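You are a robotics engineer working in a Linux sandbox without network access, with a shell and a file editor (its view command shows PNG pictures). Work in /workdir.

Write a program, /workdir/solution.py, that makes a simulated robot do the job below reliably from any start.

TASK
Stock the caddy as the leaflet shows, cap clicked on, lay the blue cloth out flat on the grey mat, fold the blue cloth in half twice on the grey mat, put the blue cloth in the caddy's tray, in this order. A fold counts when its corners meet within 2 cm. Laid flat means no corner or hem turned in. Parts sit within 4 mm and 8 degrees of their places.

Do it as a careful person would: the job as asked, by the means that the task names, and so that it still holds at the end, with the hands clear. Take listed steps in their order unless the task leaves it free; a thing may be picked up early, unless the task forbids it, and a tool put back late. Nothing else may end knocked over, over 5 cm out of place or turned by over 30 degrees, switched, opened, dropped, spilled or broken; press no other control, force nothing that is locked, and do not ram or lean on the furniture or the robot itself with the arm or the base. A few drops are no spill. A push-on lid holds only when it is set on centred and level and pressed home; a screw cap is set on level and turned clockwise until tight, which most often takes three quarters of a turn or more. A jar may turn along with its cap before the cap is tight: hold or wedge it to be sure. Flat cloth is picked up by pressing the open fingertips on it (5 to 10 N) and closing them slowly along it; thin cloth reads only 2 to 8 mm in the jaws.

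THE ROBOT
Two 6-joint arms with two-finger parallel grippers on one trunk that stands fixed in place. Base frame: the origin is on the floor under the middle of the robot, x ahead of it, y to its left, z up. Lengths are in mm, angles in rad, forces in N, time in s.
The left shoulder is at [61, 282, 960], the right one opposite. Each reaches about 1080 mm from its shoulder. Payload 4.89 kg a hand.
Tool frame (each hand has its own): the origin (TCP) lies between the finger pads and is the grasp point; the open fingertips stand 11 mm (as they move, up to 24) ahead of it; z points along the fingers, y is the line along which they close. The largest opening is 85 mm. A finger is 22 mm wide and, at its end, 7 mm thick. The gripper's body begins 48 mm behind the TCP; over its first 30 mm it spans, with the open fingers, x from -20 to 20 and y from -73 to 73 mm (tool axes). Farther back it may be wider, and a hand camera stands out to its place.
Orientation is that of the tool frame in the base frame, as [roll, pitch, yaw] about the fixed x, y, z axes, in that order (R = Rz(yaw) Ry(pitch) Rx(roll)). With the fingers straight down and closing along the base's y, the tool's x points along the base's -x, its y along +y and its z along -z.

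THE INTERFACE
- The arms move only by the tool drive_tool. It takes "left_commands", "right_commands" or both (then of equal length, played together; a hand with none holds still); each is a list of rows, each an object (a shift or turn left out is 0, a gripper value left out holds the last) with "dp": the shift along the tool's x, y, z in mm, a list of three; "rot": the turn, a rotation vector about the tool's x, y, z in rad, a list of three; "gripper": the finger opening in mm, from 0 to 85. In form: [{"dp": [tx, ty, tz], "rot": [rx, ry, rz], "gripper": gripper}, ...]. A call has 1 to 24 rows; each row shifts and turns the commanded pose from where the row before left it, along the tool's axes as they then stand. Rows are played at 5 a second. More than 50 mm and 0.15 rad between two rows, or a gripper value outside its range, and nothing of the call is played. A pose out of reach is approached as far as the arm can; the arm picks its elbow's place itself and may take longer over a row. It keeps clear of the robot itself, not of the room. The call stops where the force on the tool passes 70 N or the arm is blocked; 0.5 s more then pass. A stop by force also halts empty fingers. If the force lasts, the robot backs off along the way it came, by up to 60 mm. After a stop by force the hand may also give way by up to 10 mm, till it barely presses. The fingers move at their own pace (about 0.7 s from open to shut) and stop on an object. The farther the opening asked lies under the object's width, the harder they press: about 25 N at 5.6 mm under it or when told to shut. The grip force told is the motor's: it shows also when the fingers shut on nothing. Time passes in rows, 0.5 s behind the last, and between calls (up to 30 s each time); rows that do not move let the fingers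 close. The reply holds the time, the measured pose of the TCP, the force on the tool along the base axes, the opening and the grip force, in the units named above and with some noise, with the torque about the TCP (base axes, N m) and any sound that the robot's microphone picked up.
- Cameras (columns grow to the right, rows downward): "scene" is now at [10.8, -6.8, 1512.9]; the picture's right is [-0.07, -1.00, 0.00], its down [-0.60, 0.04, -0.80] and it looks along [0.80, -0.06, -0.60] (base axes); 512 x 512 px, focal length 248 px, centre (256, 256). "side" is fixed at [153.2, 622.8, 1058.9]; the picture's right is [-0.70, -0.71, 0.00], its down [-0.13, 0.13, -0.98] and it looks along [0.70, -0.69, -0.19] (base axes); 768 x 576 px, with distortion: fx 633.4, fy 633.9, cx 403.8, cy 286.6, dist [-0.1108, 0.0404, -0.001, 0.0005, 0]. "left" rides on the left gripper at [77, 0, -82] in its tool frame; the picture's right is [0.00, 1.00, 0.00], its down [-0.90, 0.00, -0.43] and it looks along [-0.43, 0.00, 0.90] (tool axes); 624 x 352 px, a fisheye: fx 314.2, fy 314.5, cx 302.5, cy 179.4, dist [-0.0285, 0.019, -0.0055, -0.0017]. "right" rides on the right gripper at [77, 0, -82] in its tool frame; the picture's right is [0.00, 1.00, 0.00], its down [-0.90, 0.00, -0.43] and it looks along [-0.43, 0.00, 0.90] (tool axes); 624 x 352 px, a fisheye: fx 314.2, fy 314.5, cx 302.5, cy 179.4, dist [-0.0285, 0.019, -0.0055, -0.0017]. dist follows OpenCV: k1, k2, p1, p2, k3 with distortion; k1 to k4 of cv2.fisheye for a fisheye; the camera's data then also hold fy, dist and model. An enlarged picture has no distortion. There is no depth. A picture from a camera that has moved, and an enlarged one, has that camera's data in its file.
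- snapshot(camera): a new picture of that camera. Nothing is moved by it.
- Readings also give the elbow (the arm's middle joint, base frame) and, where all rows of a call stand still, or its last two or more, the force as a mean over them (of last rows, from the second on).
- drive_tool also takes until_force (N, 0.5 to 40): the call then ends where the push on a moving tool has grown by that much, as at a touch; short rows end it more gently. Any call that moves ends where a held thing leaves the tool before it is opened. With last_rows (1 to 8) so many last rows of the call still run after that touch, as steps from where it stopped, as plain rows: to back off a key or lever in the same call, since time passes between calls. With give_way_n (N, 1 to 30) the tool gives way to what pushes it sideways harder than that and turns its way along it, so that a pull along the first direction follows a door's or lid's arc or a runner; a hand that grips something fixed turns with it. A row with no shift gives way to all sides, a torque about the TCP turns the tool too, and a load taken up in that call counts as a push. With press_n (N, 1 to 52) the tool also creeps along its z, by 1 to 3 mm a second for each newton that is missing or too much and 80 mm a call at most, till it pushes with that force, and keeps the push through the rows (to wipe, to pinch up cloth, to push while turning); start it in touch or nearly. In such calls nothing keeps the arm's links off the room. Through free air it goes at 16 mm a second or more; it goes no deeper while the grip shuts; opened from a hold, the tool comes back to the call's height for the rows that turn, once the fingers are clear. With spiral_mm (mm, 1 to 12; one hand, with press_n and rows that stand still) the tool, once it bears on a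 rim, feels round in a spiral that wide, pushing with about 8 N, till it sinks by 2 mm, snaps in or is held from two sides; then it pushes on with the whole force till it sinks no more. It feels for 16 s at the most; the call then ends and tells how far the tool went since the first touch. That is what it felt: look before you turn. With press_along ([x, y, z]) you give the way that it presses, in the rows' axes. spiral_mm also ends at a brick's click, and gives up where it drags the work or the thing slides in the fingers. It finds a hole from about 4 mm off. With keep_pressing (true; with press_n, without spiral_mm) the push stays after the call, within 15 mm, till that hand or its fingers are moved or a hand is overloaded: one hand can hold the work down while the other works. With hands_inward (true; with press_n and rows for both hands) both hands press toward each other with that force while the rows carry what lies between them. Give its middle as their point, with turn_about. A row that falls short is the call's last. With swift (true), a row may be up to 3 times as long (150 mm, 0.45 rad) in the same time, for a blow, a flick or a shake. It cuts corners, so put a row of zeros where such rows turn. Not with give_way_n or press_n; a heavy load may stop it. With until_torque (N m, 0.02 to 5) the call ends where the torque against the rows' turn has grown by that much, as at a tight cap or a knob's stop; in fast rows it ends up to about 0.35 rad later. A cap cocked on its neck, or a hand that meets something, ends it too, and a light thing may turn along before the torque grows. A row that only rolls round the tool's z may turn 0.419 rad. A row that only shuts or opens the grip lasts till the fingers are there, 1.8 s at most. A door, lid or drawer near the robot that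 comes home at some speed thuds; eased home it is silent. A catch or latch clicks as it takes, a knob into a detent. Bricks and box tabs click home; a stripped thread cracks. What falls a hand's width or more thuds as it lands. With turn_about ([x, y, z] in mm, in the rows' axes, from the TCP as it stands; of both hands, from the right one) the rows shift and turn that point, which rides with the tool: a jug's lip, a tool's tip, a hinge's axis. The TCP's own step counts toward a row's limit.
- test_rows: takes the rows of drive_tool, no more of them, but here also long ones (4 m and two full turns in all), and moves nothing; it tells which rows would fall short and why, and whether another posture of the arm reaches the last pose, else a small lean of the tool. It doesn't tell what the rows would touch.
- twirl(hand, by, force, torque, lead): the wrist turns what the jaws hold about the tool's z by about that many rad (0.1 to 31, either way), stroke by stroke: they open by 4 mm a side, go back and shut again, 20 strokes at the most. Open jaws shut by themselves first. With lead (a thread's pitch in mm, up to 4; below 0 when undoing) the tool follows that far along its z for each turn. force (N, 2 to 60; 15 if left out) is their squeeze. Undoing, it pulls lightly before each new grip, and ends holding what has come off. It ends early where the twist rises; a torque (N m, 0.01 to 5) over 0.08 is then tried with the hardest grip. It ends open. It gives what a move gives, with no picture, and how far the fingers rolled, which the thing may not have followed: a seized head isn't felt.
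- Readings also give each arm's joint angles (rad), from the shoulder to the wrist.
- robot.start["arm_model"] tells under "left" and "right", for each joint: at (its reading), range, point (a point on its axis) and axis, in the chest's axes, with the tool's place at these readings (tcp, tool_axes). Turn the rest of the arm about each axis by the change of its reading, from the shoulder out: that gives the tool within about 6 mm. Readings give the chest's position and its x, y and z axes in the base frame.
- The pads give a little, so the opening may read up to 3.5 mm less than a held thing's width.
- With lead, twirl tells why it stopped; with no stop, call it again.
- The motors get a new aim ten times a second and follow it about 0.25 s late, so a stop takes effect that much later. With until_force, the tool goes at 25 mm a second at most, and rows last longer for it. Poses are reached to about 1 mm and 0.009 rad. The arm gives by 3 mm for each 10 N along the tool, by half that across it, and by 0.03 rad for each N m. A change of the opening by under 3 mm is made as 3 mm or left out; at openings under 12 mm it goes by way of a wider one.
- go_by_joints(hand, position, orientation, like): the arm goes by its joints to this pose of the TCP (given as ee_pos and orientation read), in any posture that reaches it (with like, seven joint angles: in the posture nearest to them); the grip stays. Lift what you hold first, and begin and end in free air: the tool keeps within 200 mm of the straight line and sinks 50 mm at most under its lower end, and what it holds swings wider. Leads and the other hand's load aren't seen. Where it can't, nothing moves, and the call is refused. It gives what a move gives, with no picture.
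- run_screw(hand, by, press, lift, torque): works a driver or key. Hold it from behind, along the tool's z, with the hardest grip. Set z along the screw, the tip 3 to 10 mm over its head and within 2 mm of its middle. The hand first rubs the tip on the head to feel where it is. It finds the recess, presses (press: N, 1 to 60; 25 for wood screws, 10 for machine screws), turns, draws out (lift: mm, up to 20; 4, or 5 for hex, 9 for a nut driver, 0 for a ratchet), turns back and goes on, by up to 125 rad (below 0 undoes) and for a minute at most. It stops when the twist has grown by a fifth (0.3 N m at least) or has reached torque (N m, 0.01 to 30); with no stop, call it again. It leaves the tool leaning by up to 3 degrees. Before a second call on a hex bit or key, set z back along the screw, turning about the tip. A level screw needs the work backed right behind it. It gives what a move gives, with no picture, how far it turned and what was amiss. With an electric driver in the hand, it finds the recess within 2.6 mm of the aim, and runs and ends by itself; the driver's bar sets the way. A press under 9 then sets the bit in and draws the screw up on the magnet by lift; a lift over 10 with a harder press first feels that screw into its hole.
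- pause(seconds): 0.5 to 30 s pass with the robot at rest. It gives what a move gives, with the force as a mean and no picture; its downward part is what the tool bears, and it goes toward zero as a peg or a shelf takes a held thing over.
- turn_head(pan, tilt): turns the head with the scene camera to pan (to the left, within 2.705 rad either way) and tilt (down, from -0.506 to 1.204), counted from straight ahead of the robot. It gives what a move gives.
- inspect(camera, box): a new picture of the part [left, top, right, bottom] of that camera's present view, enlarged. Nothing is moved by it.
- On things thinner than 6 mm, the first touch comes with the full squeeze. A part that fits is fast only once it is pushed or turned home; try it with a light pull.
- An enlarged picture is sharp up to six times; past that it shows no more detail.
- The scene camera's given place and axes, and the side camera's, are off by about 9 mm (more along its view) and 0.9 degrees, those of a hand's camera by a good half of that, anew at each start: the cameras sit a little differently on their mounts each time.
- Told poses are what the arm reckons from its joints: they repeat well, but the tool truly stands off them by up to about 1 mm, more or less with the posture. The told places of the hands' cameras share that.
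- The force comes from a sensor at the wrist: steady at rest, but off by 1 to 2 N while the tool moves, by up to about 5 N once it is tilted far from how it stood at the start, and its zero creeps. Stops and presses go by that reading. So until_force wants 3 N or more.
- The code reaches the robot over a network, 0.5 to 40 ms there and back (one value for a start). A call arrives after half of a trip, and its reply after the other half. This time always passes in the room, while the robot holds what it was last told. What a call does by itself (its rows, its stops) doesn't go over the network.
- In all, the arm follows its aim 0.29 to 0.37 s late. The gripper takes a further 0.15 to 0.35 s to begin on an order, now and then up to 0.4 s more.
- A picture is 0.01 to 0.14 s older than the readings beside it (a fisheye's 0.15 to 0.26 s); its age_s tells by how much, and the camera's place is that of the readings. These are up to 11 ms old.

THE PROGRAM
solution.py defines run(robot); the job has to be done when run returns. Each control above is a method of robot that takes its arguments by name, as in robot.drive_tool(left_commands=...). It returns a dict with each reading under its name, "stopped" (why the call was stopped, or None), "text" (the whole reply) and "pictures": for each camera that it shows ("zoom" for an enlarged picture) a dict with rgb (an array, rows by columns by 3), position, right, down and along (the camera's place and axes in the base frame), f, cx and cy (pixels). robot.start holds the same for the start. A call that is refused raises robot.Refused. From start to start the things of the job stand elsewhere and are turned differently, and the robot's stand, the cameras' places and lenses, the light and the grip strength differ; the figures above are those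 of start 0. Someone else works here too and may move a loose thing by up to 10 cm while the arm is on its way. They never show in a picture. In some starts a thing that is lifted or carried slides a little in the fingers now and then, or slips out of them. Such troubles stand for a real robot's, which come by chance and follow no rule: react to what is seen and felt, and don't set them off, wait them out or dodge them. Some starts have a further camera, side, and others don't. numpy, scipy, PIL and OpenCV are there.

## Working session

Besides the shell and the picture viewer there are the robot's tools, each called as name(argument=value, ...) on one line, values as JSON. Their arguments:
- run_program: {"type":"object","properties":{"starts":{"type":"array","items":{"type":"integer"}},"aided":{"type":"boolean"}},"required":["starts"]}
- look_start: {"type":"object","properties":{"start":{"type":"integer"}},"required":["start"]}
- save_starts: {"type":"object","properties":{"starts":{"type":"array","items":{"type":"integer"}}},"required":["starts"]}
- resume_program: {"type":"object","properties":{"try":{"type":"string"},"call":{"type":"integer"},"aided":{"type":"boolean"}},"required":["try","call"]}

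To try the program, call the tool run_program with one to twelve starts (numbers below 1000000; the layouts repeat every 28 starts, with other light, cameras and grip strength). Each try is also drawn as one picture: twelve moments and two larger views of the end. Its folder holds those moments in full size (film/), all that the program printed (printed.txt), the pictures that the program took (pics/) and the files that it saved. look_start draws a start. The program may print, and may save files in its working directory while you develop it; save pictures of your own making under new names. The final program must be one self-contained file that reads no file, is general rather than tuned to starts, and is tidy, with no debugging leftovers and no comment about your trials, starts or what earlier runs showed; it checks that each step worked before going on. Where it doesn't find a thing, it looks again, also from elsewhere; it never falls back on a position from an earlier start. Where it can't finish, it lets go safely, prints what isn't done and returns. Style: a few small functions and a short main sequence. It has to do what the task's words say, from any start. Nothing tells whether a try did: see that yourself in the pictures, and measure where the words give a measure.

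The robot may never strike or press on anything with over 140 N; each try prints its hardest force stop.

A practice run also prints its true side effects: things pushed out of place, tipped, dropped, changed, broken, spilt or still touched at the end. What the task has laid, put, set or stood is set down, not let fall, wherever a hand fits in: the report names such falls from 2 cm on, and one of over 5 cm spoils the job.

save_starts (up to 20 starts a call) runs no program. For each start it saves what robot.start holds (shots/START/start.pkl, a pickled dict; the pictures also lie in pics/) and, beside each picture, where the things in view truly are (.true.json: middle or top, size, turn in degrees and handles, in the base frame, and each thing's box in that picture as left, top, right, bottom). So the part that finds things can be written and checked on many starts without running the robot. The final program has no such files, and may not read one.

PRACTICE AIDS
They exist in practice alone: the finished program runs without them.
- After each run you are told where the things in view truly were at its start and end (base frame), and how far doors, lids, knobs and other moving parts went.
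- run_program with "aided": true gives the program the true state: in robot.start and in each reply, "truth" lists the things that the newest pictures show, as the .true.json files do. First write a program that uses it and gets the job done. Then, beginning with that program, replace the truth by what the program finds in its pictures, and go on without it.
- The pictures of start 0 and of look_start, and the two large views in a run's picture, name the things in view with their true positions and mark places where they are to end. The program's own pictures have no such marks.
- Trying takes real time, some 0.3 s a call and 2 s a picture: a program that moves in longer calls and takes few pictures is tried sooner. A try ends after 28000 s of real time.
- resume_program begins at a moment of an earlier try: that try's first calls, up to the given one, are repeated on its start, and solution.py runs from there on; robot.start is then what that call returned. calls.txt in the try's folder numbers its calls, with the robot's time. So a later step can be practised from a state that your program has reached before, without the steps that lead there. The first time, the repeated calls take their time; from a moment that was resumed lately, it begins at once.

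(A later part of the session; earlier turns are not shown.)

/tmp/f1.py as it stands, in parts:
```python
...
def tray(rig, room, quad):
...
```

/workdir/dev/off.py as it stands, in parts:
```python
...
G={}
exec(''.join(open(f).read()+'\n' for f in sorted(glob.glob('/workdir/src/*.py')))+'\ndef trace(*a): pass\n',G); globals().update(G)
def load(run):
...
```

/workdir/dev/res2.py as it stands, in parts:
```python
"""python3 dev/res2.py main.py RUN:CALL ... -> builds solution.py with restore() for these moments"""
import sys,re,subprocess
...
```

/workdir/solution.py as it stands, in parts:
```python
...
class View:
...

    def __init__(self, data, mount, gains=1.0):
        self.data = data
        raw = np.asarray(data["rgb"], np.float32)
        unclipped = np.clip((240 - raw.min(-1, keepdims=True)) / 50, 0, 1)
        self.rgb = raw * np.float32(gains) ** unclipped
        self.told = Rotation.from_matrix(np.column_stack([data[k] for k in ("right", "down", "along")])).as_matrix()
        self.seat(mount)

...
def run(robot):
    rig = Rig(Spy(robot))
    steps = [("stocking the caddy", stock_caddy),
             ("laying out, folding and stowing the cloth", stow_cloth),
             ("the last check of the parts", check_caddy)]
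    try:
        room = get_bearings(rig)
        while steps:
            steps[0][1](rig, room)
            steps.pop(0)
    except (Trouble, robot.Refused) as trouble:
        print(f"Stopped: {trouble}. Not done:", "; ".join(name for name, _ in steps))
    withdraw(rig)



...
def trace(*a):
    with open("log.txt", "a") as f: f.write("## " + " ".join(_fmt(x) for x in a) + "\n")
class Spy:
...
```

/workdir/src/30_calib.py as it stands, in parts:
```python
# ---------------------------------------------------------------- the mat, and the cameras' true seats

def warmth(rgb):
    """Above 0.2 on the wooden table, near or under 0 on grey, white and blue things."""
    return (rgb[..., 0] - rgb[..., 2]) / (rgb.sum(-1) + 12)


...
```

```bash
cd /workdir; head -30 runs/089_start106/calls.txt; wc -l runs/089_start106/calls.txt; ls runs/089_start106/pics | head; ls runs/089_start106/pics | wc -l; cat runs/089_start106/printed.txt | head
```

```text
1 1.7 s drive_tool
2 3.9 s drive_tool
3 5.0 s turn_head
4 5.0 s snapshot
5 5.2 s inspect
6 9.0 s drive_tool
7 11.9 s drive_tool
8 12.7 s drive_tool
9 14.6 s drive_tool
10 15.4 s drive_tool
11 18.2 s drive_tool
12 19.5 s drive_tool
13 19.5 s snapshot
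14 23.4 s drive_tool
15 24.6 s drive_tool
16 24.7 s snapshot
17 30.2 s drive_tool
18 31.6 s drive_tool
19 32.8 s drive_tool
20 32.9 s snapshot
21 35.8 s drive_tool
22 37.0 s drive_tool
23 37.0 s snapshot
24 42.3 s drive_tool
25 43.5 s drive_tool
26 43.6 s snapshot
27 46.4 s drive_tool
28 51.0 s drive_tool
29 52.3 s drive_tool
30 52.3 s snapshot
504 runs/089_start106/calls.txt
000_left.json
000_left.png
000_right.json
000_right.png
000_scene.json
000_scene.png
000_side.json
000_side.png
004_scene.json
004_scene.png
204
```

```bash
cd /workdir; cat > dev/final.sh <<'EOF'
#!/bin/bash
cd /workdir
python3 - <<'PY'
import glob,re,ast
parts=[]
for f in sorted(glob.glob('src/*.py')):
    s=open(f).read()
    s=''.join(l for l in s.splitlines(True) if not l.lstrip().startswith('trace('))
    parts.append(s.strip('\n'))
s='\n\n\n'.join(parts).replace('Spy(robot)','robot')+'\n'
assert 'trace' not in s and 'Spy' not in s
t=ast.parse(s)
open('solution.py','w').write(s)
# unused names
import collections
names=collections.Counter(n.id for n in ast.walk(t) if isinstance(n,ast.Name) and isinstance(n.ctx,ast.Load))
attrs=collections.Counter(n.attr for n in ast.walk(t) if isinstance(n,ast.Attribute) and isinstance(n.ctx,ast.Load))
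for n in ast.walk(t):
    if isinstance(n,(ast.FunctionDef,ast.ClassDef)) and not names[n.name] and not attrs[n.name] and n.name not in('run','__init__'): print('unused def',n.name)
    if isinstance(n,ast.FunctionDef):
        st={m.id for m in ast.walk(n) if isinstance(m,ast.Name) and isinstance(m.ctx,ast.Store)}|{a.arg for a in n.args.args}
        ld={m.id for m in ast.walk(n) if isinstance(m,ast.Name) and isinstance(m.ctx,ast.Load)}
        if st-ld-{'_','self'}: print('unused in',n.name,st-ld-{'_','self'})
for n in t.body:
    if isinstance(n,ast.Assign):
        for m in ast.walk(n.targets[0]):
            if isinstance(m,ast.Name) and not names[m.id]: print('unused const',m.id)
print(len(s.splitlines()),'lines; longest',max(map(len,s.splitlines())))
PY
python3 -c "import solution" && rm -rf __pycache__
EOF
cat > src/00_head.py <<'EOF'
"""Stocks the lens-care caddy, then lays the blue cloth flat on the grey mat, folds it twice and puts it in the tray.

The mat's edges calibrate the three cameras. Parts and caddy are found by matching their outlines, and the cloth by its
colour. Each step is checked by sight, grip or sound, and is done again where it has failed.
Lengths are in mm, angles in rad and forces in N; places are in the base frame.
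"""
import copy
from collections import namedtuple

import cv2
import numpy as np
from scipy import ndimage
from scipy.optimize import least_squares
from scipy.spatial.transform import Rotation
EOF
python3 - <<'EOF'
p='/workdir/src/30_calib.py'; s=open(p).read()
s=s.replace("""true seats

def warmth""","""true seats

MAT_SIDE = 400.0


def warmth""",1); open(p,'w').write(s)
EOF
bash dev/final.sh; head -30 solution.py
```

```text
1827 lines; longest 142
"""Stocks the lens-care caddy, then lays the blue cloth flat on the grey mat, folds it twice and puts it in the tray.

The mat's edges calibrate the three cameras. Parts and caddy are found by matching their outlines, and the cloth by its
colour. Each step is checked by sight, grip or sound, and is done again where it has failed.
Lengths are in mm, angles in rad and forces in N; places are in the base frame.
"""
import copy
from collections import namedtuple

import cv2
import numpy as np
from scipy import ndimage
from scipy.optimize import least_squares
from scipy.spatial.transform import Rotation


# ---------------------------------------------------------------- geometry

UP = np.array([0.0, 0.0, 1.0])
Pose = namedtuple("Pose", "p R")
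Place = namedtuple("Place", "centre angle")     # a point on the table and a heading


def unit(v):
    v = np.asarray(v, float)
    return v / np.linalg.norm(v, axis=-1, keepdims=True)


def heading(angle):
    return np.array([np.cos(angle), np.sin(angle), 0.0])
```

run_program(starts=[1008,1009,1010,1011,1012,1013,1014,1015,1016,1017,1018,1019], aided=false)

```text
start 1008: the program ran to its end; ended at 896 s after 456 calls; force stops 0; side effects: none; picture: runs/092_start1008/film.png
truly, at the start (base frame, mm): screen cleaner middle [870.0, 331.0, 786.0], turned -112.0 degrees; dust blower middle [939.0, 270.0, 796.0], turned -98.0 degrees; lens brush middle [836.0, 212.0, 787.0], turned -99.0 degrees; swab tube middle [947.0, 328.0, 781.0], turned -90.0 degrees; sprayer cap middle [975.0, 194.0, 753.0], turned -81.0 degrees; blue cloth middle [756.0, 256.0, 757.0], its own corners [[801.0, 354.0, 741.0], [755.0, 279.0, 741.0], [644.0, 172.0, 741.0], [820.0, 243.0, 741.0]], 21% lying open; grey mat top [825.0, -50.0, 740.0], turned -90.0 degrees; caddy's tray top [775.0, -372.0, 744.0], turned -90.0 degrees; screen care caddy middle [800.0, -372.0, 753.0], turned -90.0 degrees
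truly, at the end (base frame, mm): screen cleaner middle [909.0, -290.0, 790.0], turned -112.0 degrees; dust blower middle [909.0, -352.0, 800.0], turned -98.0 degrees; lens brush middle [909.0, -409.0, 791.0], turned -100.0 degrees; swab tube middle [908.0, -457.0, 785.0], turned -101.0 degrees; sprayer cap middle [909.0, -290.0, 829.0], turned -76.0 degrees; blue cloth middle [772.0, -376.0, 748.0], its own corners [[845.0, -306.0, 749.0], [841.0, -305.0, 748.0], [846.0, -303.0, 747.0], [841.0, -311.0, 745.0]], 26% lying open; grey mat top [825.0, -50.0, 740.0], turned -90.0 degrees; caddy's tray top [775.0, -372.0, 744.0], turned -90.0 degrees; screen care caddy middle [800.0, -372.0, 753.0], turned -90.0 degrees

start 1009: the program ran to its end; ended at 869 s after 451 calls; force stops 0; side effects: none; picture: runs/092_start1009/film.png
truly, at the start (base frame, mm): screen cleaner middle [1001.0, 185.0, 786.0], turned -68.0 degrees; dust blower middle [864.0, 264.0, 796.0], turned -91.0 degrees; lens brush middle [948.0, 209.0, 787.0], turned -77.0 degrees; swab tube middle [855.0, 364.0, 781.0], turned -53.0 degrees; sprayer cap middle [856.0, 200.0, 753.0], turned -101.0 degrees; blue cloth middle [756.0, 257.0, 757.0], its own corners [[800.0, 354.0, 741.0], [754.0, 279.0, 741.0], [644.0, 172.0, 741.0], [820.0, 243.0, 741.0]], 21% lying open; grey mat top [825.0, -50.0, 740.0], turned -90.0 degrees; caddy's tray top [775.0, -372.0, 744.0], turned -90.0 degrees
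truly, at the end (base frame, mm): screen cleaner middle [908.0, -290.0, 790.0], turned -67.0 degrees; dust blower middle [909.0, -352.0, 800.0], turned -92.0 degrees; lens brush middle [908.0, -409.0, 791.0], turned -78.0 degrees; swab tube middle [909.0, -459.0, 785.0], turned -54.0 degrees; sprayer cap middle [908.0, -290.0, 829.0], turned -132.0 degrees; blue cloth middle [776.0, -373.0, 748.0], its own corners [[851.0, -308.0, 745.0], [845.0, -303.0, 756.0], [845.0, -298.0, 746.0], [844.0, -302.0, 745.0]], 26% lying open; grey mat top [825.0, -50.0, 740.0], turned -90.0 degrees; caddy's tray top [775.0, -372.0, 744.0], turned -90.0 degrees; screen care caddy middle [800.0, -372.0, 753.0], turned -90.0 degrees

start 1010: the program ran to its end; ended at 821 s after 429 calls; force stops 0; side effects: none; picture: runs/092_start1010/film.png
truly, at the start (base frame, mm): screen cleaner middle [837.0, 355.0, 786.0], turned -72.0 degrees; dust blower middle [867.0, 267.0, 796.0], turned -64.0 degrees; lens brush middle [825.0, 197.0, 787.0], turned -100.0 degrees; swab tube middle [951.0, 243.0, 781.0], turned -56.0 degrees; sprayer cap middle [921.0, 175.0, 753.0], turned -79.0 degrees; blue cloth middle [756.0, 256.0, 757.0], its own corners [[801.0, 354.0, 741.0], [755.0, 279.0, 741.0], [644.0, 172.0, 741.0], [820.0, 243.0, 741.0]], 21% lying open; grey mat top [825.0, -50.0, 740.0], turned -90.0 degrees; caddy's tray top [775.0, -372.0, 744.0], turned -90.0 degrees
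truly, at the end (base frame, mm): screen cleaner middle [908.0, -290.0, 790.0], turned -71.0 degrees; dust blower middle [909.0, -352.0, 800.0], turned -34.0 degrees; lens brush middle [909.0, -409.0, 791.0], turned -100.0 degrees; swab tube middle [908.0, -458.0, 785.0], turned -57.0 degrees; sprayer cap middle [908.0, -290.0, 829.0], turned -78.0 degrees; blue cloth middle [772.0, -372.0, 748.0], its own corners [[845.0, -305.0, 746.0], [840.0, -300.0, 754.0], [838.0, -295.0, 751.0], [839.0, -300.0, 748.0]], 26% lying open; grey mat top [825.0, -50.0, 740.0], turned -90.0 degrees; caddy's tray top [775.0, -372.0, 744.0], turned -90.0 degrees; screen care caddy middle [800.0, -372.0, 753.0], turned -90.0 degrees

start 1011: the program ran to its end; ended at 924 s after 478 calls; force stops 0; side effects: none; picture: runs/092_start1011/film.png
truly, at the start (base frame, mm): screen cleaner middle [1017.0, 274.0, 786.0], turned -91.0 degrees; dust blower middle [879.0, 230.0, 796.0], turned -98.0 degrees; lens brush middle [944.0, 190.0, 787.0], turned -130.0 degrees; swab tube middle [958.0, 297.0, 781.0], turned -54.0 degrees; sprayer cap middle [826.0, 161.0, 753.0], turned -88.0 degrees; blue cloth middle [756.0, 256.0, 757.0], its own corners [[801.0, 354.0, 741.0], [755.0, 279.0, 741.0], [644.0, 172.0, 741.0], [820.0, 243.0, 741.0]], 21% lying open; grey mat top [825.0, -50.0, 740.0], turned -90.0 degrees; caddy's tray top [775.0, -372.0, 744.0], turned -90.0 degrees; screen care caddy middle [800.0, -372.0, 753.0], turned -90.0 degrees
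truly, at the end (base frame, mm): screen cleaner middle [909.0, -290.0, 790.0], turned -91.0 degrees; dust blower middle [909.0, -353.0, 800.0], turned -101.0 degrees; lens brush middle [908.0, -409.0, 791.0], turned -129.0 degrees; swab tube middle [908.0, -459.0, 785.0], turned -56.0 degrees; sprayer cap middle [909.0, -290.0, 829.0], turned -95.0 degrees; blue cloth middle [776.0, -377.0, 748.0], its own corners [[849.0, -311.0, 745.0], [844.0, -306.0, 754.0], [847.0, -303.0, 750.0], [845.0, -305.0, 748.0]], 26% lying open; grey mat top [825.0, -50.0, 740.0], turned -90.0 degrees; caddy's tray top [775.0, -372.0, 744.0], turned -90.0 degrees; screen care caddy middle [800.0, -372.0, 753.0], turned -90.0 degrees

start 1012: the program ran to its end; ended at 938 s after 498 calls; force stops 0; side effects: none; picture: runs/092_start1012/film.png
truly, at the start (base frame, mm): screen cleaner middle [833.0, 322.0, 786.0], turned -112.0 degrees; dust blower middle [911.0, 234.0, 796.0], turned -111.0 degrees; lens brush middle [918.0, 172.0, 787.0], turned -79.0 degrees; swab tube middle [946.0, 350.0, 781.0], turned -123.0 degrees; sprayer cap middle [835.0, 187.0, 753.0], turned -81.0 degrees; blue cloth middle [756.0, 256.0, 757.0], its own corners [[801.0, 354.0, 741.0], [755.0, 279.0, 741.0], [644.0, 172.0, 741.0], [820.0, 243.0, 741.0]], 21% lying open; grey mat top [825.0, -50.0, 740.0], turned -90.0 degrees; caddy's tray top [775.0, -372.0, 744.0], turned -90.0 degrees; screen care caddy middle [800.0, -372.0, 753.0], turned -90.0 degrees
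truly, at the end (base frame, mm): screen cleaner middle [910.0, -291.0, 790.0], turned -115.0 degrees; dust blower middle [910.0, -354.0, 800.0], turned -111.0 degrees; lens brush middle [910.0, -410.0, 791.0], turned -79.0 degrees; swab tube middle [909.0, -459.0, 785.0], turned -124.0 degrees; sprayer cap middle [910.0, -291.0, 829.0], turned -76.0 degrees; blue cloth middle [775.0, -393.0, 748.0], its own corners [[845.0, -323.0, 745.0], [847.0, -328.0, 754.0], [845.0, -319.0, 750.0], [840.0, -316.0, 745.0]], 26% lying open; grey mat top [825.0, -50.0, 740.0], turned -90.0 degrees; caddy's tray top [775.0, -373.0, 744.0], turned -90.0 degrees; screen care caddy middle [800.0, -373.0, 753.0], turned -90.0 degrees

start 1013: the program ran to its end; ended at 837 s after 435 calls; force stops 0; side effects: none; picture: runs/092_start1013/film.png
truly, at the start (base frame, mm): screen cleaner middle [871.0, 349.0, 786.0], turned -117.0 degrees; dust blower middle [857.0, 277.0, 796.0], turned -107.0 degrees; lens brush middle [900.0, 216.0, 787.0], turned -90.0 degrees; swab tube middle [1006.0, 361.0, 781.0], turned -85.0 degrees; sprayer cap middle [865.0, 166.0, 753.0], turned -99.0 degrees; blue cloth middle [756.0, 256.0, 757.0], its own corners [[801.0, 354.0, 741.0], [755.0, 279.0, 741.0], [644.0, 172.0, 741.0], [820.0, 243.0, 741.0]], 21% lying open; grey mat top [825.0, -50.0, 740.0], turned -90.0 degrees; caddy's tray top [775.0, -372.0, 744.0], turned -90.0 degrees; screen care caddy middle [800.0, -372.0, 753.0], turned -90.0 degrees
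truly, at the end (base frame, mm): screen cleaner middle [910.0, -289.0, 790.0], turned -117.0 degrees; dust blower middle [909.0, -353.0, 800.0], turned -107.0 degrees; lens brush middle [909.0, -409.0, 791.0], turned -108.0 degrees; swab tube middle [909.0, -459.0, 785.0], turned -85.0 degrees; sprayer cap middle [910.0, -289.0, 829.0], turned -103.0 degrees; blue cloth middle [774.0, -381.0, 748.0], its own corners [[846.0, -313.0, 745.0], [842.0, -310.0, 754.0], [845.0, -308.0, 751.0], [842.0, -308.0, 749.0]], 25% lying open; grey mat top [825.0, -50.0, 740.0], turned -90.0 degrees; caddy's tray top [775.0, -372.0, 744.0], turned -90.0 degrees; screen care caddy middle [800.0, -372.0, 753.0], turned -90.0 degrees

start 1014: the program ran to its end; ended at 397 s after 203 calls; force stops 0; side effects: none; picture: runs/092_start1014/film.png
truly, at the start (base frame, mm): screen cleaner middle [945.0, 303.0, 786.0], turned -123.0 degrees; dust blower middle [941.0, 228.0, 796.0], turned -82.0 degrees; lens brush middle [830.0, 167.0, 787.0], turned -58.0 degrees; swab tube middle [824.0, 351.0, 781.0], turned -59.0 degrees; sprayer cap middle [848.0, 224.0, 753.0], turned -79.0 degrees; blue cloth middle [756.0, 256.0, 757.0], its own corners [[801.0, 354.0, 741.0], [755.0, 279.0, 741.0], [644.0, 172.0, 741.0], [820.0, 243.0, 741.0]], 21% lying open; grey mat top [825.0, -50.0, 740.0], turned -90.0 degrees; caddy's tray top [775.0, -372.0, 744.0], turned -90.0 degrees; screen care caddy middle [800.0, -372.0, 753.0], turned -90.0 degrees
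truly, at the end (base frame, mm): screen cleaner middle [908.0, -290.0, 790.0], turned -123.0 degrees; dust blower middle [941.0, 228.0, 796.0], turned -82.0 degrees; lens brush middle [830.0, 167.0, 787.0], turned -58.0 degrees; swab tube middle [824.0, 351.0, 781.0], turned -59.0 degrees; sprayer cap middle [848.0, 224.0, 753.0], turned -79.0 degrees; blue cloth middle [756.0, 256.0, 757.0], its own corners [[801.0, 354.0, 741.0], [755.0, 279.0, 741.0], [644.0, 172.0, 741.0], [820.0, 243.0, 741.0]], 21% lying open; grey mat top [825.0, -50.0, 740.0], turned -90.0 degrees; caddy's tray top [775.0, -372.0, 744.0], turned -90.0 degrees; screen care caddy middle [800.0, -372.0, 753.0], turned -90.0 degrees
Stopped: the sprayer cap is not in its place. Not done: stocking the caddy; laying out, folding and stowing the cloth; the last check of the parts

start 1015: the program ran to its end; ended at 831 s after 443 calls; force stops 0; side effects: none; picture: runs/092_start1015/film.png
truly, at the start (base frame, mm): screen cleaner middle [868.0, 356.0, 786.0], turned -71.0 degrees; dust blower middle [886.0, 280.0, 796.0], turned -78.0 degrees; lens brush middle [824.0, 203.0, 787.0], turned -101.0 degrees; swab tube middle [1014.0, 339.0, 781.0], turned -62.0 degrees; sprayer cap middle [878.0, 191.0, 753.0], turned -72.0 degrees; blue cloth middle [756.0, 256.0, 757.0], its own corners [[801.0, 354.0, 741.0], [755.0, 279.0, 741.0], [644.0, 172.0, 741.0], [820.0, 243.0, 741.0]], 21% lying open; grey mat top [825.0, -50.0, 740.0], turned -90.0 degrees; caddy's tray top [775.0, -372.0, 744.0], turned -90.0 degrees; screen care caddy middle [800.0, -372.0, 753.0], turned -90.0 degrees
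truly, at the end (base frame, mm): screen cleaner middle [907.0, -290.0, 790.0], turned -71.0 degrees; dust blower middle [910.0, -353.0, 800.0], turned -77.0 degrees; lens brush middle [908.0, -409.0, 791.0], turned -100.0 degrees; swab tube middle [908.0, -458.0, 785.0], turned -63.0 degrees; sprayer cap middle [907.0, -290.0, 829.0], turned -75.0 degrees; blue cloth middle [772.0, -372.0, 748.0], its own corners [[848.0, -309.0, 745.0], [841.0, -301.0, 756.0], [842.0, -298.0, 746.0], [839.0, -299.0, 745.0]], 25% lying open; grey mat top [825.0, -50.0, 740.0], turned -90.0 degrees; caddy's tray top [775.0, -372.0, 744.0], turned -90.0 degrees; screen care caddy middle [800.0, -372.0, 753.0], turned -90.0 degrees

start 1016: the program ran to its end; ended at 926 s after 490 calls; force stops 0; side effects: none; picture: runs/092_start1016/film.png
truly, at the start (base frame, mm): screen cleaner middle [841.0, 284.0, 786.0], turned -52.0 degrees; dust blower middle [947.0, 229.0, 796.0], turned -85.0 degrees; lens brush middle [868.0, 213.0, 787.0], turned -62.0 degrees; swab tube middle [917.0, 282.0, 781.0], turned -92.0 degrees; sprayer cap middle [823.0, 184.0, 753.0], turned -79.0 degrees; blue cloth middle [756.0, 256.0, 757.0], its own corners [[801.0, 354.0, 741.0], [755.0, 279.0, 741.0], [644.0, 172.0, 741.0], [820.0, 243.0, 741.0]], 21% lying open; grey mat top [825.0, -50.0, 740.0], turned -90.0 degrees; caddy's tray top [775.0, -372.0, 744.0], turned -90.0 degrees
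truly, at the end (base frame, mm): screen cleaner middle [908.0, -290.0, 790.0], turned -52.0 degrees; dust blower middle [909.0, -353.0, 800.0], turned -54.0 degrees; lens brush middle [908.0, -409.0, 791.0], turned -61.0 degrees; swab tube middle [908.0, -458.0, 785.0], turned -86.0 degrees; sprayer cap middle [908.0, -290.0, 829.0], turned -78.0 degrees; blue cloth middle [772.0, -376.0, 748.0], its own corners [[845.0, -305.0, 750.0], [839.0, -303.0, 748.0], [841.0, -301.0, 747.0], [837.0, -307.0, 745.0]], 26% lying open; grey mat top [825.0, -50.0, 740.0], turned -90.0 degrees; caddy's tray top [775.0, -372.0, 744.0], turned -90.0 degrees; screen care caddy middle [800.0, -372.0, 753.0], turned -90.0 degrees

start 1017: the program ran to its end; ended at 848 s after 422 calls; force stops 0; side effects: none; picture: runs/092_start1017/film.png
truly, at the start (base frame, mm): screen cleaner middle [833.0, 190.0, 786.0], turned -98.0 degrees; dust blower middle [927.0, 246.0, 796.0], turned -68.0 degrees; lens brush middle [978.0, 187.0, 787.0], turned -103.0 degrees; swab tube middle [858.0, 281.0, 781.0], turned -81.0 degrees; sprayer cap middle [899.0, 161.0, 753.0], turned -85.0 degrees; blue cloth middle [756.0, 256.0, 757.0], its own corners [[801.0, 354.0, 741.0], [755.0, 279.0, 741.0], [644.0, 172.0, 741.0], [820.0, 243.0, 741.0]], 21% lying open; grey mat top [825.0, -50.0, 740.0], turned -90.0 degrees; caddy's tray top [775.0, -372.0, 744.0], turned -90.0 degrees; screen care caddy middle [800.0, -372.0, 753.0], turned -90.0 degrees
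truly, at the end (base frame, mm): screen cleaner middle [908.0, -296.0, 790.0], turned -100.0 degrees; dust blower middle [906.0, -360.0, 800.0], turned -70.0 degrees; lens brush middle [905.0, -416.0, 791.0], turned -102.0 degrees; swab tube middle [903.0, -465.0, 785.0], turned -80.0 degrees; sprayer cap middle [908.0, -296.0, 829.0], turned -86.0 degrees; blue cloth middle [772.0, -378.0, 748.0], its own corners [[847.0, -315.0, 745.0], [844.0, -309.0, 756.0], [844.0, -304.0, 751.0], [840.0, -309.0, 749.0]], 26% lying open; grey mat top [825.0, -50.0, 740.0], turned -90.0 degrees; caddy's tray top [773.0, -376.0, 744.0], turned -91.0 degrees; screen care caddy middle [798.0, -377.0, 753.0], turned -91.0 degrees

start 1018: the program ran to its end; ended at 825 s after 428 calls; force stops 0; side effects: none; picture: runs/092_start1018/film.png
truly, at the start (base frame, mm): screen cleaner middle [850.0, 239.0, 786.0], turned -103.0 degrees; dust blower middle [923.0, 257.0, 796.0], turned -53.0 degrees; lens brush middle [946.0, 166.0, 787.0], turned -95.0 degrees; swab tube middle [1038.0, 342.0, 781.0], turned -116.0 degrees; sprayer cap middle [884.0, 161.0, 753.0], turned -74.0 degrees; blue cloth middle [756.0, 256.0, 757.0], its own corners [[801.0, 354.0, 741.0], [755.0, 279.0, 741.0], [644.0, 172.0, 741.0], [820.0, 243.0, 741.0]], 21% lying open; grey mat top [825.0, -50.0, 740.0], turned -90.0 degrees; caddy's tray top [775.0, -372.0, 744.0], turned -90.0 degrees; screen care caddy middle [800.0, -372.0, 753.0], turned -90.0 degrees
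truly, at the end (base frame, mm): screen cleaner middle [907.0, -291.0, 790.0], turned -102.0 degrees; dust blower middle [908.0, -353.0, 800.0], turned -53.0 degrees; lens brush middle [906.0, -409.0, 791.0], turned -96.0 degrees; swab tube middle [907.0, -458.0, 785.0], turned -124.0 degrees; sprayer cap middle [907.0, -291.0, 829.0], turned -75.0 degrees; blue cloth middle [773.0, -371.0, 748.0], its own corners [[848.0, -308.0, 745.0], [842.0, -297.0, 751.0], [842.0, -295.0, 750.0], [839.0, -299.0, 745.0]], 26% lying open; grey mat top [825.0, -50.0, 740.0], turned -90.0 degrees; caddy's tray top [774.0, -373.0, 744.0], turned -90.0 degrees; screen care caddy middle [799.0, -373.0, 753.0], turned -90.0 degrees

start 1019: the program ran to its end; ended at 828 s after 438 calls; force stops 0; side effects: none; picture: runs/092_start1019/film.png
truly, at the start (base frame, mm): screen cleaner middle [1026.0, 309.0, 786.0], turned -79.0 degrees; dust blower middle [897.0, 282.0, 796.0], turned -85.0 degrees; lens brush middle [806.0, 174.0, 787.0], turned -102.0 degrees; swab tube middle [957.0, 357.0, 781.0], turned -78.0 degrees; sprayer cap middle [937.0, 170.0, 753.0], turned -103.0 degrees; blue cloth middle [756.0, 256.0, 757.0], its own corners [[801.0, 354.0, 741.0], [755.0, 279.0, 741.0], [644.0, 172.0, 741.0], [820.0, 243.0, 741.0]], 21% lying open; grey mat top [825.0, -50.0, 740.0], turned -90.0 degrees; caddy's tray top [775.0, -372.0, 744.0], turned -90.0 degrees; screen care caddy middle [800.0, -372.0, 753.0], turned -90.0 degrees
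truly, at the end (base frame, mm): screen cleaner middle [910.0, -291.0, 790.0], turned -78.0 degrees; dust blower middle [909.0, -354.0, 800.0], turned -85.0 degrees; lens brush middle [909.0, -409.0, 791.0], turned -101.0 degrees; swab tube middle [909.0, -458.0, 785.0], turned -78.0 degrees; sprayer cap middle [910.0, -291.0, 829.0], turned -103.0 degrees; blue cloth middle [772.0, -381.0, 748.0], its own corners [[844.0, -311.0, 745.0], [839.0, -311.0, 754.0], [839.0, -305.0, 750.0], [837.0, -306.0, 745.0]], 25% lying open; grey mat top [825.0, -50.0, 740.0], turned -90.0 degrees; caddy's tray top [775.0, -372.0, 744.0], turned -90.0 degrees; screen care caddy middle [800.0, -372.0, 753.0], turned -90.0 degrees
```

```bash
cd /workdir; cat runs/092_start1014/printed.txt; awk '{print $1,$2,$4}' runs/092_start1014/calls.txt | sed -n 45,210p | paste - - - - - - | column -t | head -40; cat dev/pics.py dev/off.py
```

```text
Stopped: the sprayer cap is not in its place. Not done: stocking the caddy; laying out, folding and stowing the cloth; the last check of the parts
"""python3 dev/pics.py RUN [first] [last] -> sheet of a run's pictures"""
import glob,cv2,sys,numpy as np
fs=sorted(glob.glob(f'/workdir/runs/{sys.argv[1]}/pics/*.png'))
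a=int(sys.argv[2]) if len(sys.argv)>2 else 0; b=int(sys.argv[3]) if len(sys.argv)>3 else None
fs=fs[a:b]; ims=[]; W,H=400,300
for f in fs:
    im=cv2.imread(f); s=min(W/im.shape[1],H/im.shape[0]); im=cv2.resize(im,None,fx=s,fy=s,interpolation=cv2.INTER_AREA)
    c=np.zeros((H,W,3),np.uint8); c[:im.shape[0],:im.shape[1]]=im; cv2.putText(c,f.split('/')[-1][:-4],(5,15),0,0.5,(0,255,255),1); ims.append(c)
while len(ims)%4: ims.append(ims[0]*0)
cv2.imwrite('/tmp/a.png',np.vstack([np.hstack(ims[i:i+4]) for i in range(0,len(ims),4)]))
"""offline helpers: load src and a run's pictures"""
import glob,json,re,cv2,numpy as np
G={}
exec(''.join(open(f).read()+'\n' for f in sorted(glob.glob('/workdir/src/*.py')))+'\ndef trace(*a): pass\n',G); globals().update(G)
def load(run):
    L=open(f'/workdir/runs/{run}/log.txt').read().split('\n')
    m=[np.array(eval(x)) for x in re.findall(r'\[[^\]]*,[^\]]*\]',next(l for l in L if l.startswith('## table')))][:3]
    g=eval(next(l for l in L if l.startswith('## gains'))[9:]); mounts=dict(zip(('scene','left','right'),m))
    calls=[(l.split()[0],l.split()[3][7:]) for l in L if l[:1].isdigit() and l.split()[2] in('inspe','snaps')]
    fs=sorted(glob.glob(f'/workdir/runs/{run}/pics/*.png'),key=lambda f:int(f.split('/')[-1].split('_')[0]))
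    fs=fs[len(fs)-len(calls):]
    def view(call):
        k=[c for c,_ in calls].index(str(call)); f=fs[k]; d=json.load(open(f[:-4]+'.json')); d['rgb']=cv2.imread(f)[...,::-1]
        return View(d,mounts[calls[k][1]],np.array(g[calls[k][1]]))
    return L,viewbash: column: command not found
```

View /workdir/runs/092_start1014/film.png

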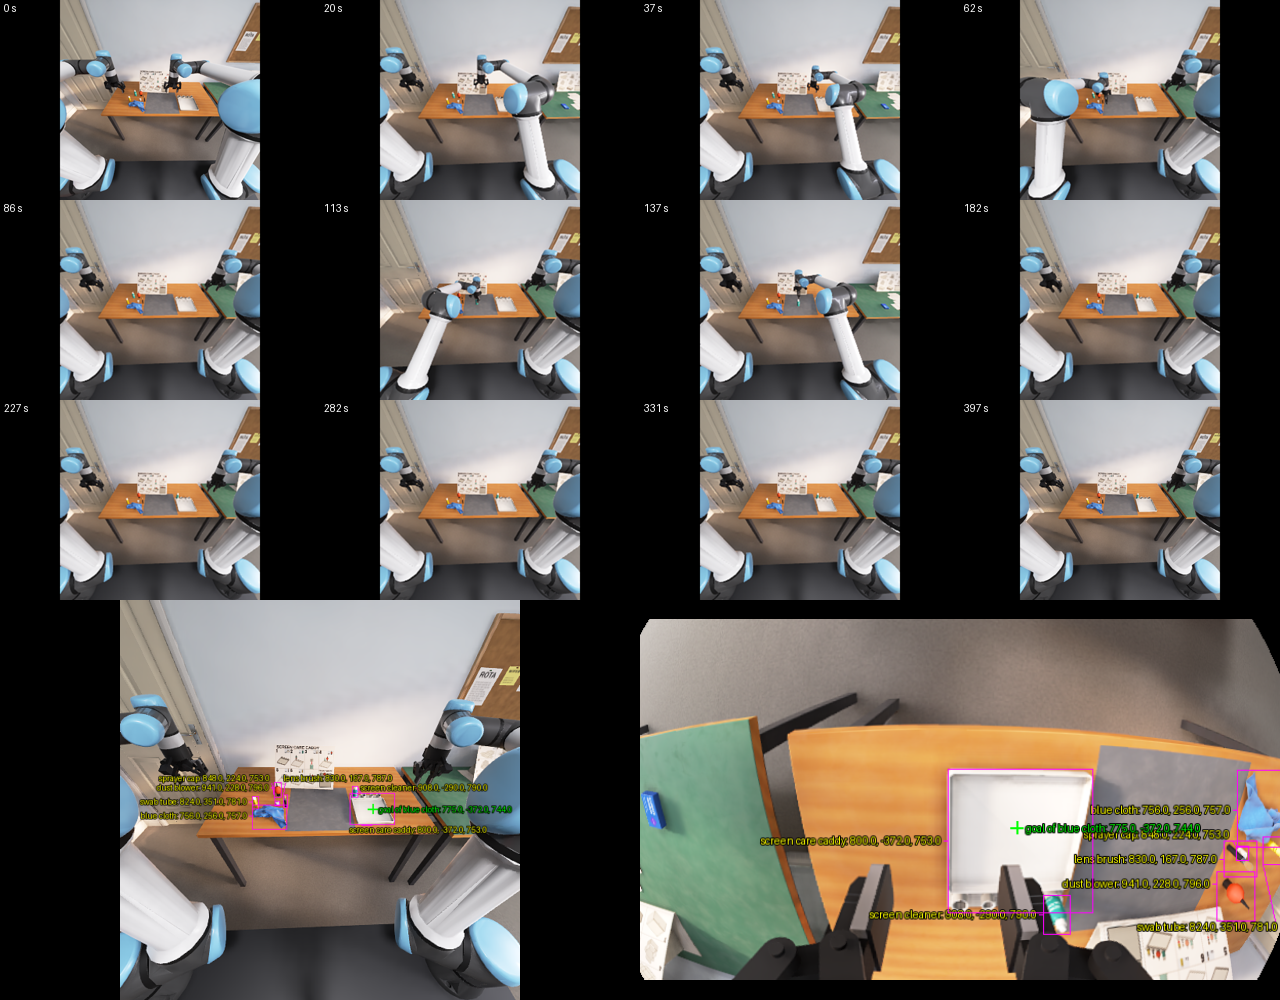

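```bash
cd /workdir; awk '{printf "%s:%s:%s  ", $1,$2,substr($4,1,5)}' runs/092_start1014/calls.txt | fold -w 220 | tail -14; echo; ls runs/092_start1014/pics/*.png | xargs -n1 basename | tr '\n' ' '; python3 dev/pics.py 092_start1014 16 44
```

```text
naps  17:31.4:drive  18:32.9:drive  19:32.9:snaps  20:35.8:drive  21:37.1:drive  22:37.1:snaps  23:42.6:drive  24:42.6:snaps  25:45.5:drive  26:49.8:drive  27:51.1:drive  28:51.1:snaps  29:55.0:drive  30:56.3:drive  31:5
6.3:snaps  32:61.8:drive  33:63.2:drive  34:64.5:drive  35:64.5:snaps  36:67.4:drive  37:68.7:drive  38:68.7:snaps  39:74.2:drive  40:75.4:drive  41:75.5:snaps  42:78.7:drive  43:79.4:inspe  44:79.9:inspe  45:84.1:inspe 
 46:85.9:inspe  47:90.0:drive  48:91.2:drive  49:91.3:snaps  50:95.9:drive  51:97.2:drive  52:97.2:snaps  53:97.4:inspe  54:100.1:drive  55:105.2:drive  56:106.4:drive  57:107.9:drive  58:113.5:drive  59:114.9:drive  60:
116.2:drive  61:117.6:drive  62:118.9:drive  63:120.8:drive  64:122.5:drive  65:124.9:drive  66:128.4:drive  67:132.2:drive  68:133.5:drive  69:133.6:inspe  70:136.5:drive  71:137.8:drive  72:137.8:snaps  73:137.9:inspe 
 74:139.5:drive  75:140.7:drive  76:145.8:drive  77:147.0:drive  78:148.7:drive  79:152.2:drive  80:153.4:drive  81:153.4:snaps  82:156.2:drive  83:157.4:drive  84:157.4:snaps  85:157.5:snaps  86:160.3:drive  87:161.6:dr
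ive  88:163.1:drive  89:164.3:drive  90:167.4:drive  91:168.8:drive  92:171.3:drive  93:174.9:drive  94:175.0:inspe  95:175.1:inspe  96:175.5:inspe  97:182.2:inspe  98:184.1:inspe  99:188.4:drive  100:188.4:snaps  101:19
2.2:drive  102:192.3:inspe  103:192.7:inspe  104:197.0:inspe  105:199.1:inspe  106:203.8:drive  107:205.1:drive  108:205.1:snaps  109:209.3:drive  110:209.4:inspe  111:209.9:inspe  112:215.2:inspe  113:217.1:inspe  114:2
21.1:drive  115:222.4:drive  116:222.4:snaps  117:226.2:drive  118:226.2:inspe  119:226.8:inspe  120:231.2:inspe  121:233.1:inspe  122:237.4:drive  123:238.7:drive  124:238.7:snaps  125:243.2:drive  126:243.3:inspe  127:
243.6:inspe  128:246.6:inspe  129:248.1:inspe  130:252.5:drive  131:254.6:drive  132:254.7:snaps  133:258.3:drive  134:258.4:inspe  135:258.9:inspe  136:264.6:inspe  137:266.4:inspe  138:270.8:drive  139:272.1:drive  140
:272.1:snaps  141:276.8:drive  142:276.9:inspe  143:277.3:inspe  144:281.6:inspe  145:283.4:inspe  146:288.7:drive  147:289.9:drive  148:290.0:snaps  149:294.6:drive  150:294.7:inspe  151:295.2:inspe  152:298.5:inspe  15
3:300.1:inspe  154:304.3:drive  155:306.4:drive  156:306.4:snaps  157:310.2:drive  158:310.2:inspe  159:310.6:inspe  160:314.6:inspe  161:316.4:inspe  162:320.4:drive  163:320.4:snaps  164:324.2:drive  165:324.2:inspe  1
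66:324.7:inspe  167:329.5:inspe  168:331.4:inspe  169:335.8:drive  170:337.1:drive  171:337.1:snaps  172:341.2:drive  173:341.3:inspe  174:341.6:inspe  175:345.3:inspe  176:346.7:inspe  177:351.9:drive  178:353.1:drive  
179:353.1:snaps  180:356.9:drive  181:356.9:inspe  182:357.4:inspe  183:362.8:inspe  184:364.2:inspe  185:368.0:drive  186:369.2:drive  187:369.3:snaps  188:372.5:drive  189:372.5:inspe  190:372.8:inspe  191:375.2:inspe 
 192:376.2:inspe  193:379.8:drive  194:379.8:snaps  195:383.7:drive  196:383.7:inspe  197:384.0:inspe  198:387.2:inspe  199:388.2:inspe  200:392.7:drive  201:393.9:drive  202:394.0:snaps  203:396.9:drive  
000_left.png 000_right.png 000_scene.png 000_side.png 005_scene.png 006_zoom.png 016_right.png 020_right.png 024_right.png 028_right.png 031_right.png 036_left.png 040_left.png 045_left.png 049_left.png 053_left.png 055_zoom.png 057_zoom.png 058_zoom.png 059_zoom.png 064_left.png 068_left.png 069_zoom.png 089_zoom.png 093_right.png 094_zoom.png 103_right.png 107_right.png 108_right.png 118_zoom.png 119_zoom.png 120_zoom.png 121_zoom.png 123_zoom.png 125_left.png 128_zoom.png 129_zoom.png 130_zoom.png 131_zoom.png 135_left.png 137_zoom.png 138_zoom.png 139_zoom.png 141_zoom.png 144_left.png 146_zoom.png 147_zoom.png 149_zoom.png 150_zoom.png 154_left.png 156_zoom.png 157_zoom.png 158_zoom.png 159_zoom.png 163_left.png 165_zoom.png 166_zoom.png 167_zoom.png 168_zoom.png 172_left.png 174_zoom.png 175_zoom.png 176_zoom.png 178_zoom.png 181_left.png 183_zoom.png 184_zoom.png 185_zoom.png 187_zoom.png 190_left.png 192_zoom.png 193_zoom.png 194_zoom.png 196_zoom.png 198_left.png 200_zoom.png 201_zoom.png 202_zoom.png 203_zoom.png 207_left.png 209_zoom.png 210_zoom.png 211_zoom.png 212_zoom.png 216_left.png 218_zoom.png 219_zoom.png 220_zoom.png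 221_zoom.png 224_left.png 227_zoom.png 228_zoom.png 229_zoom.png 230_zoom.png 232_left.png 234_zoom.png 235_zoom.png 236_zoom.png 237_zoom.png 241_left.png 
```

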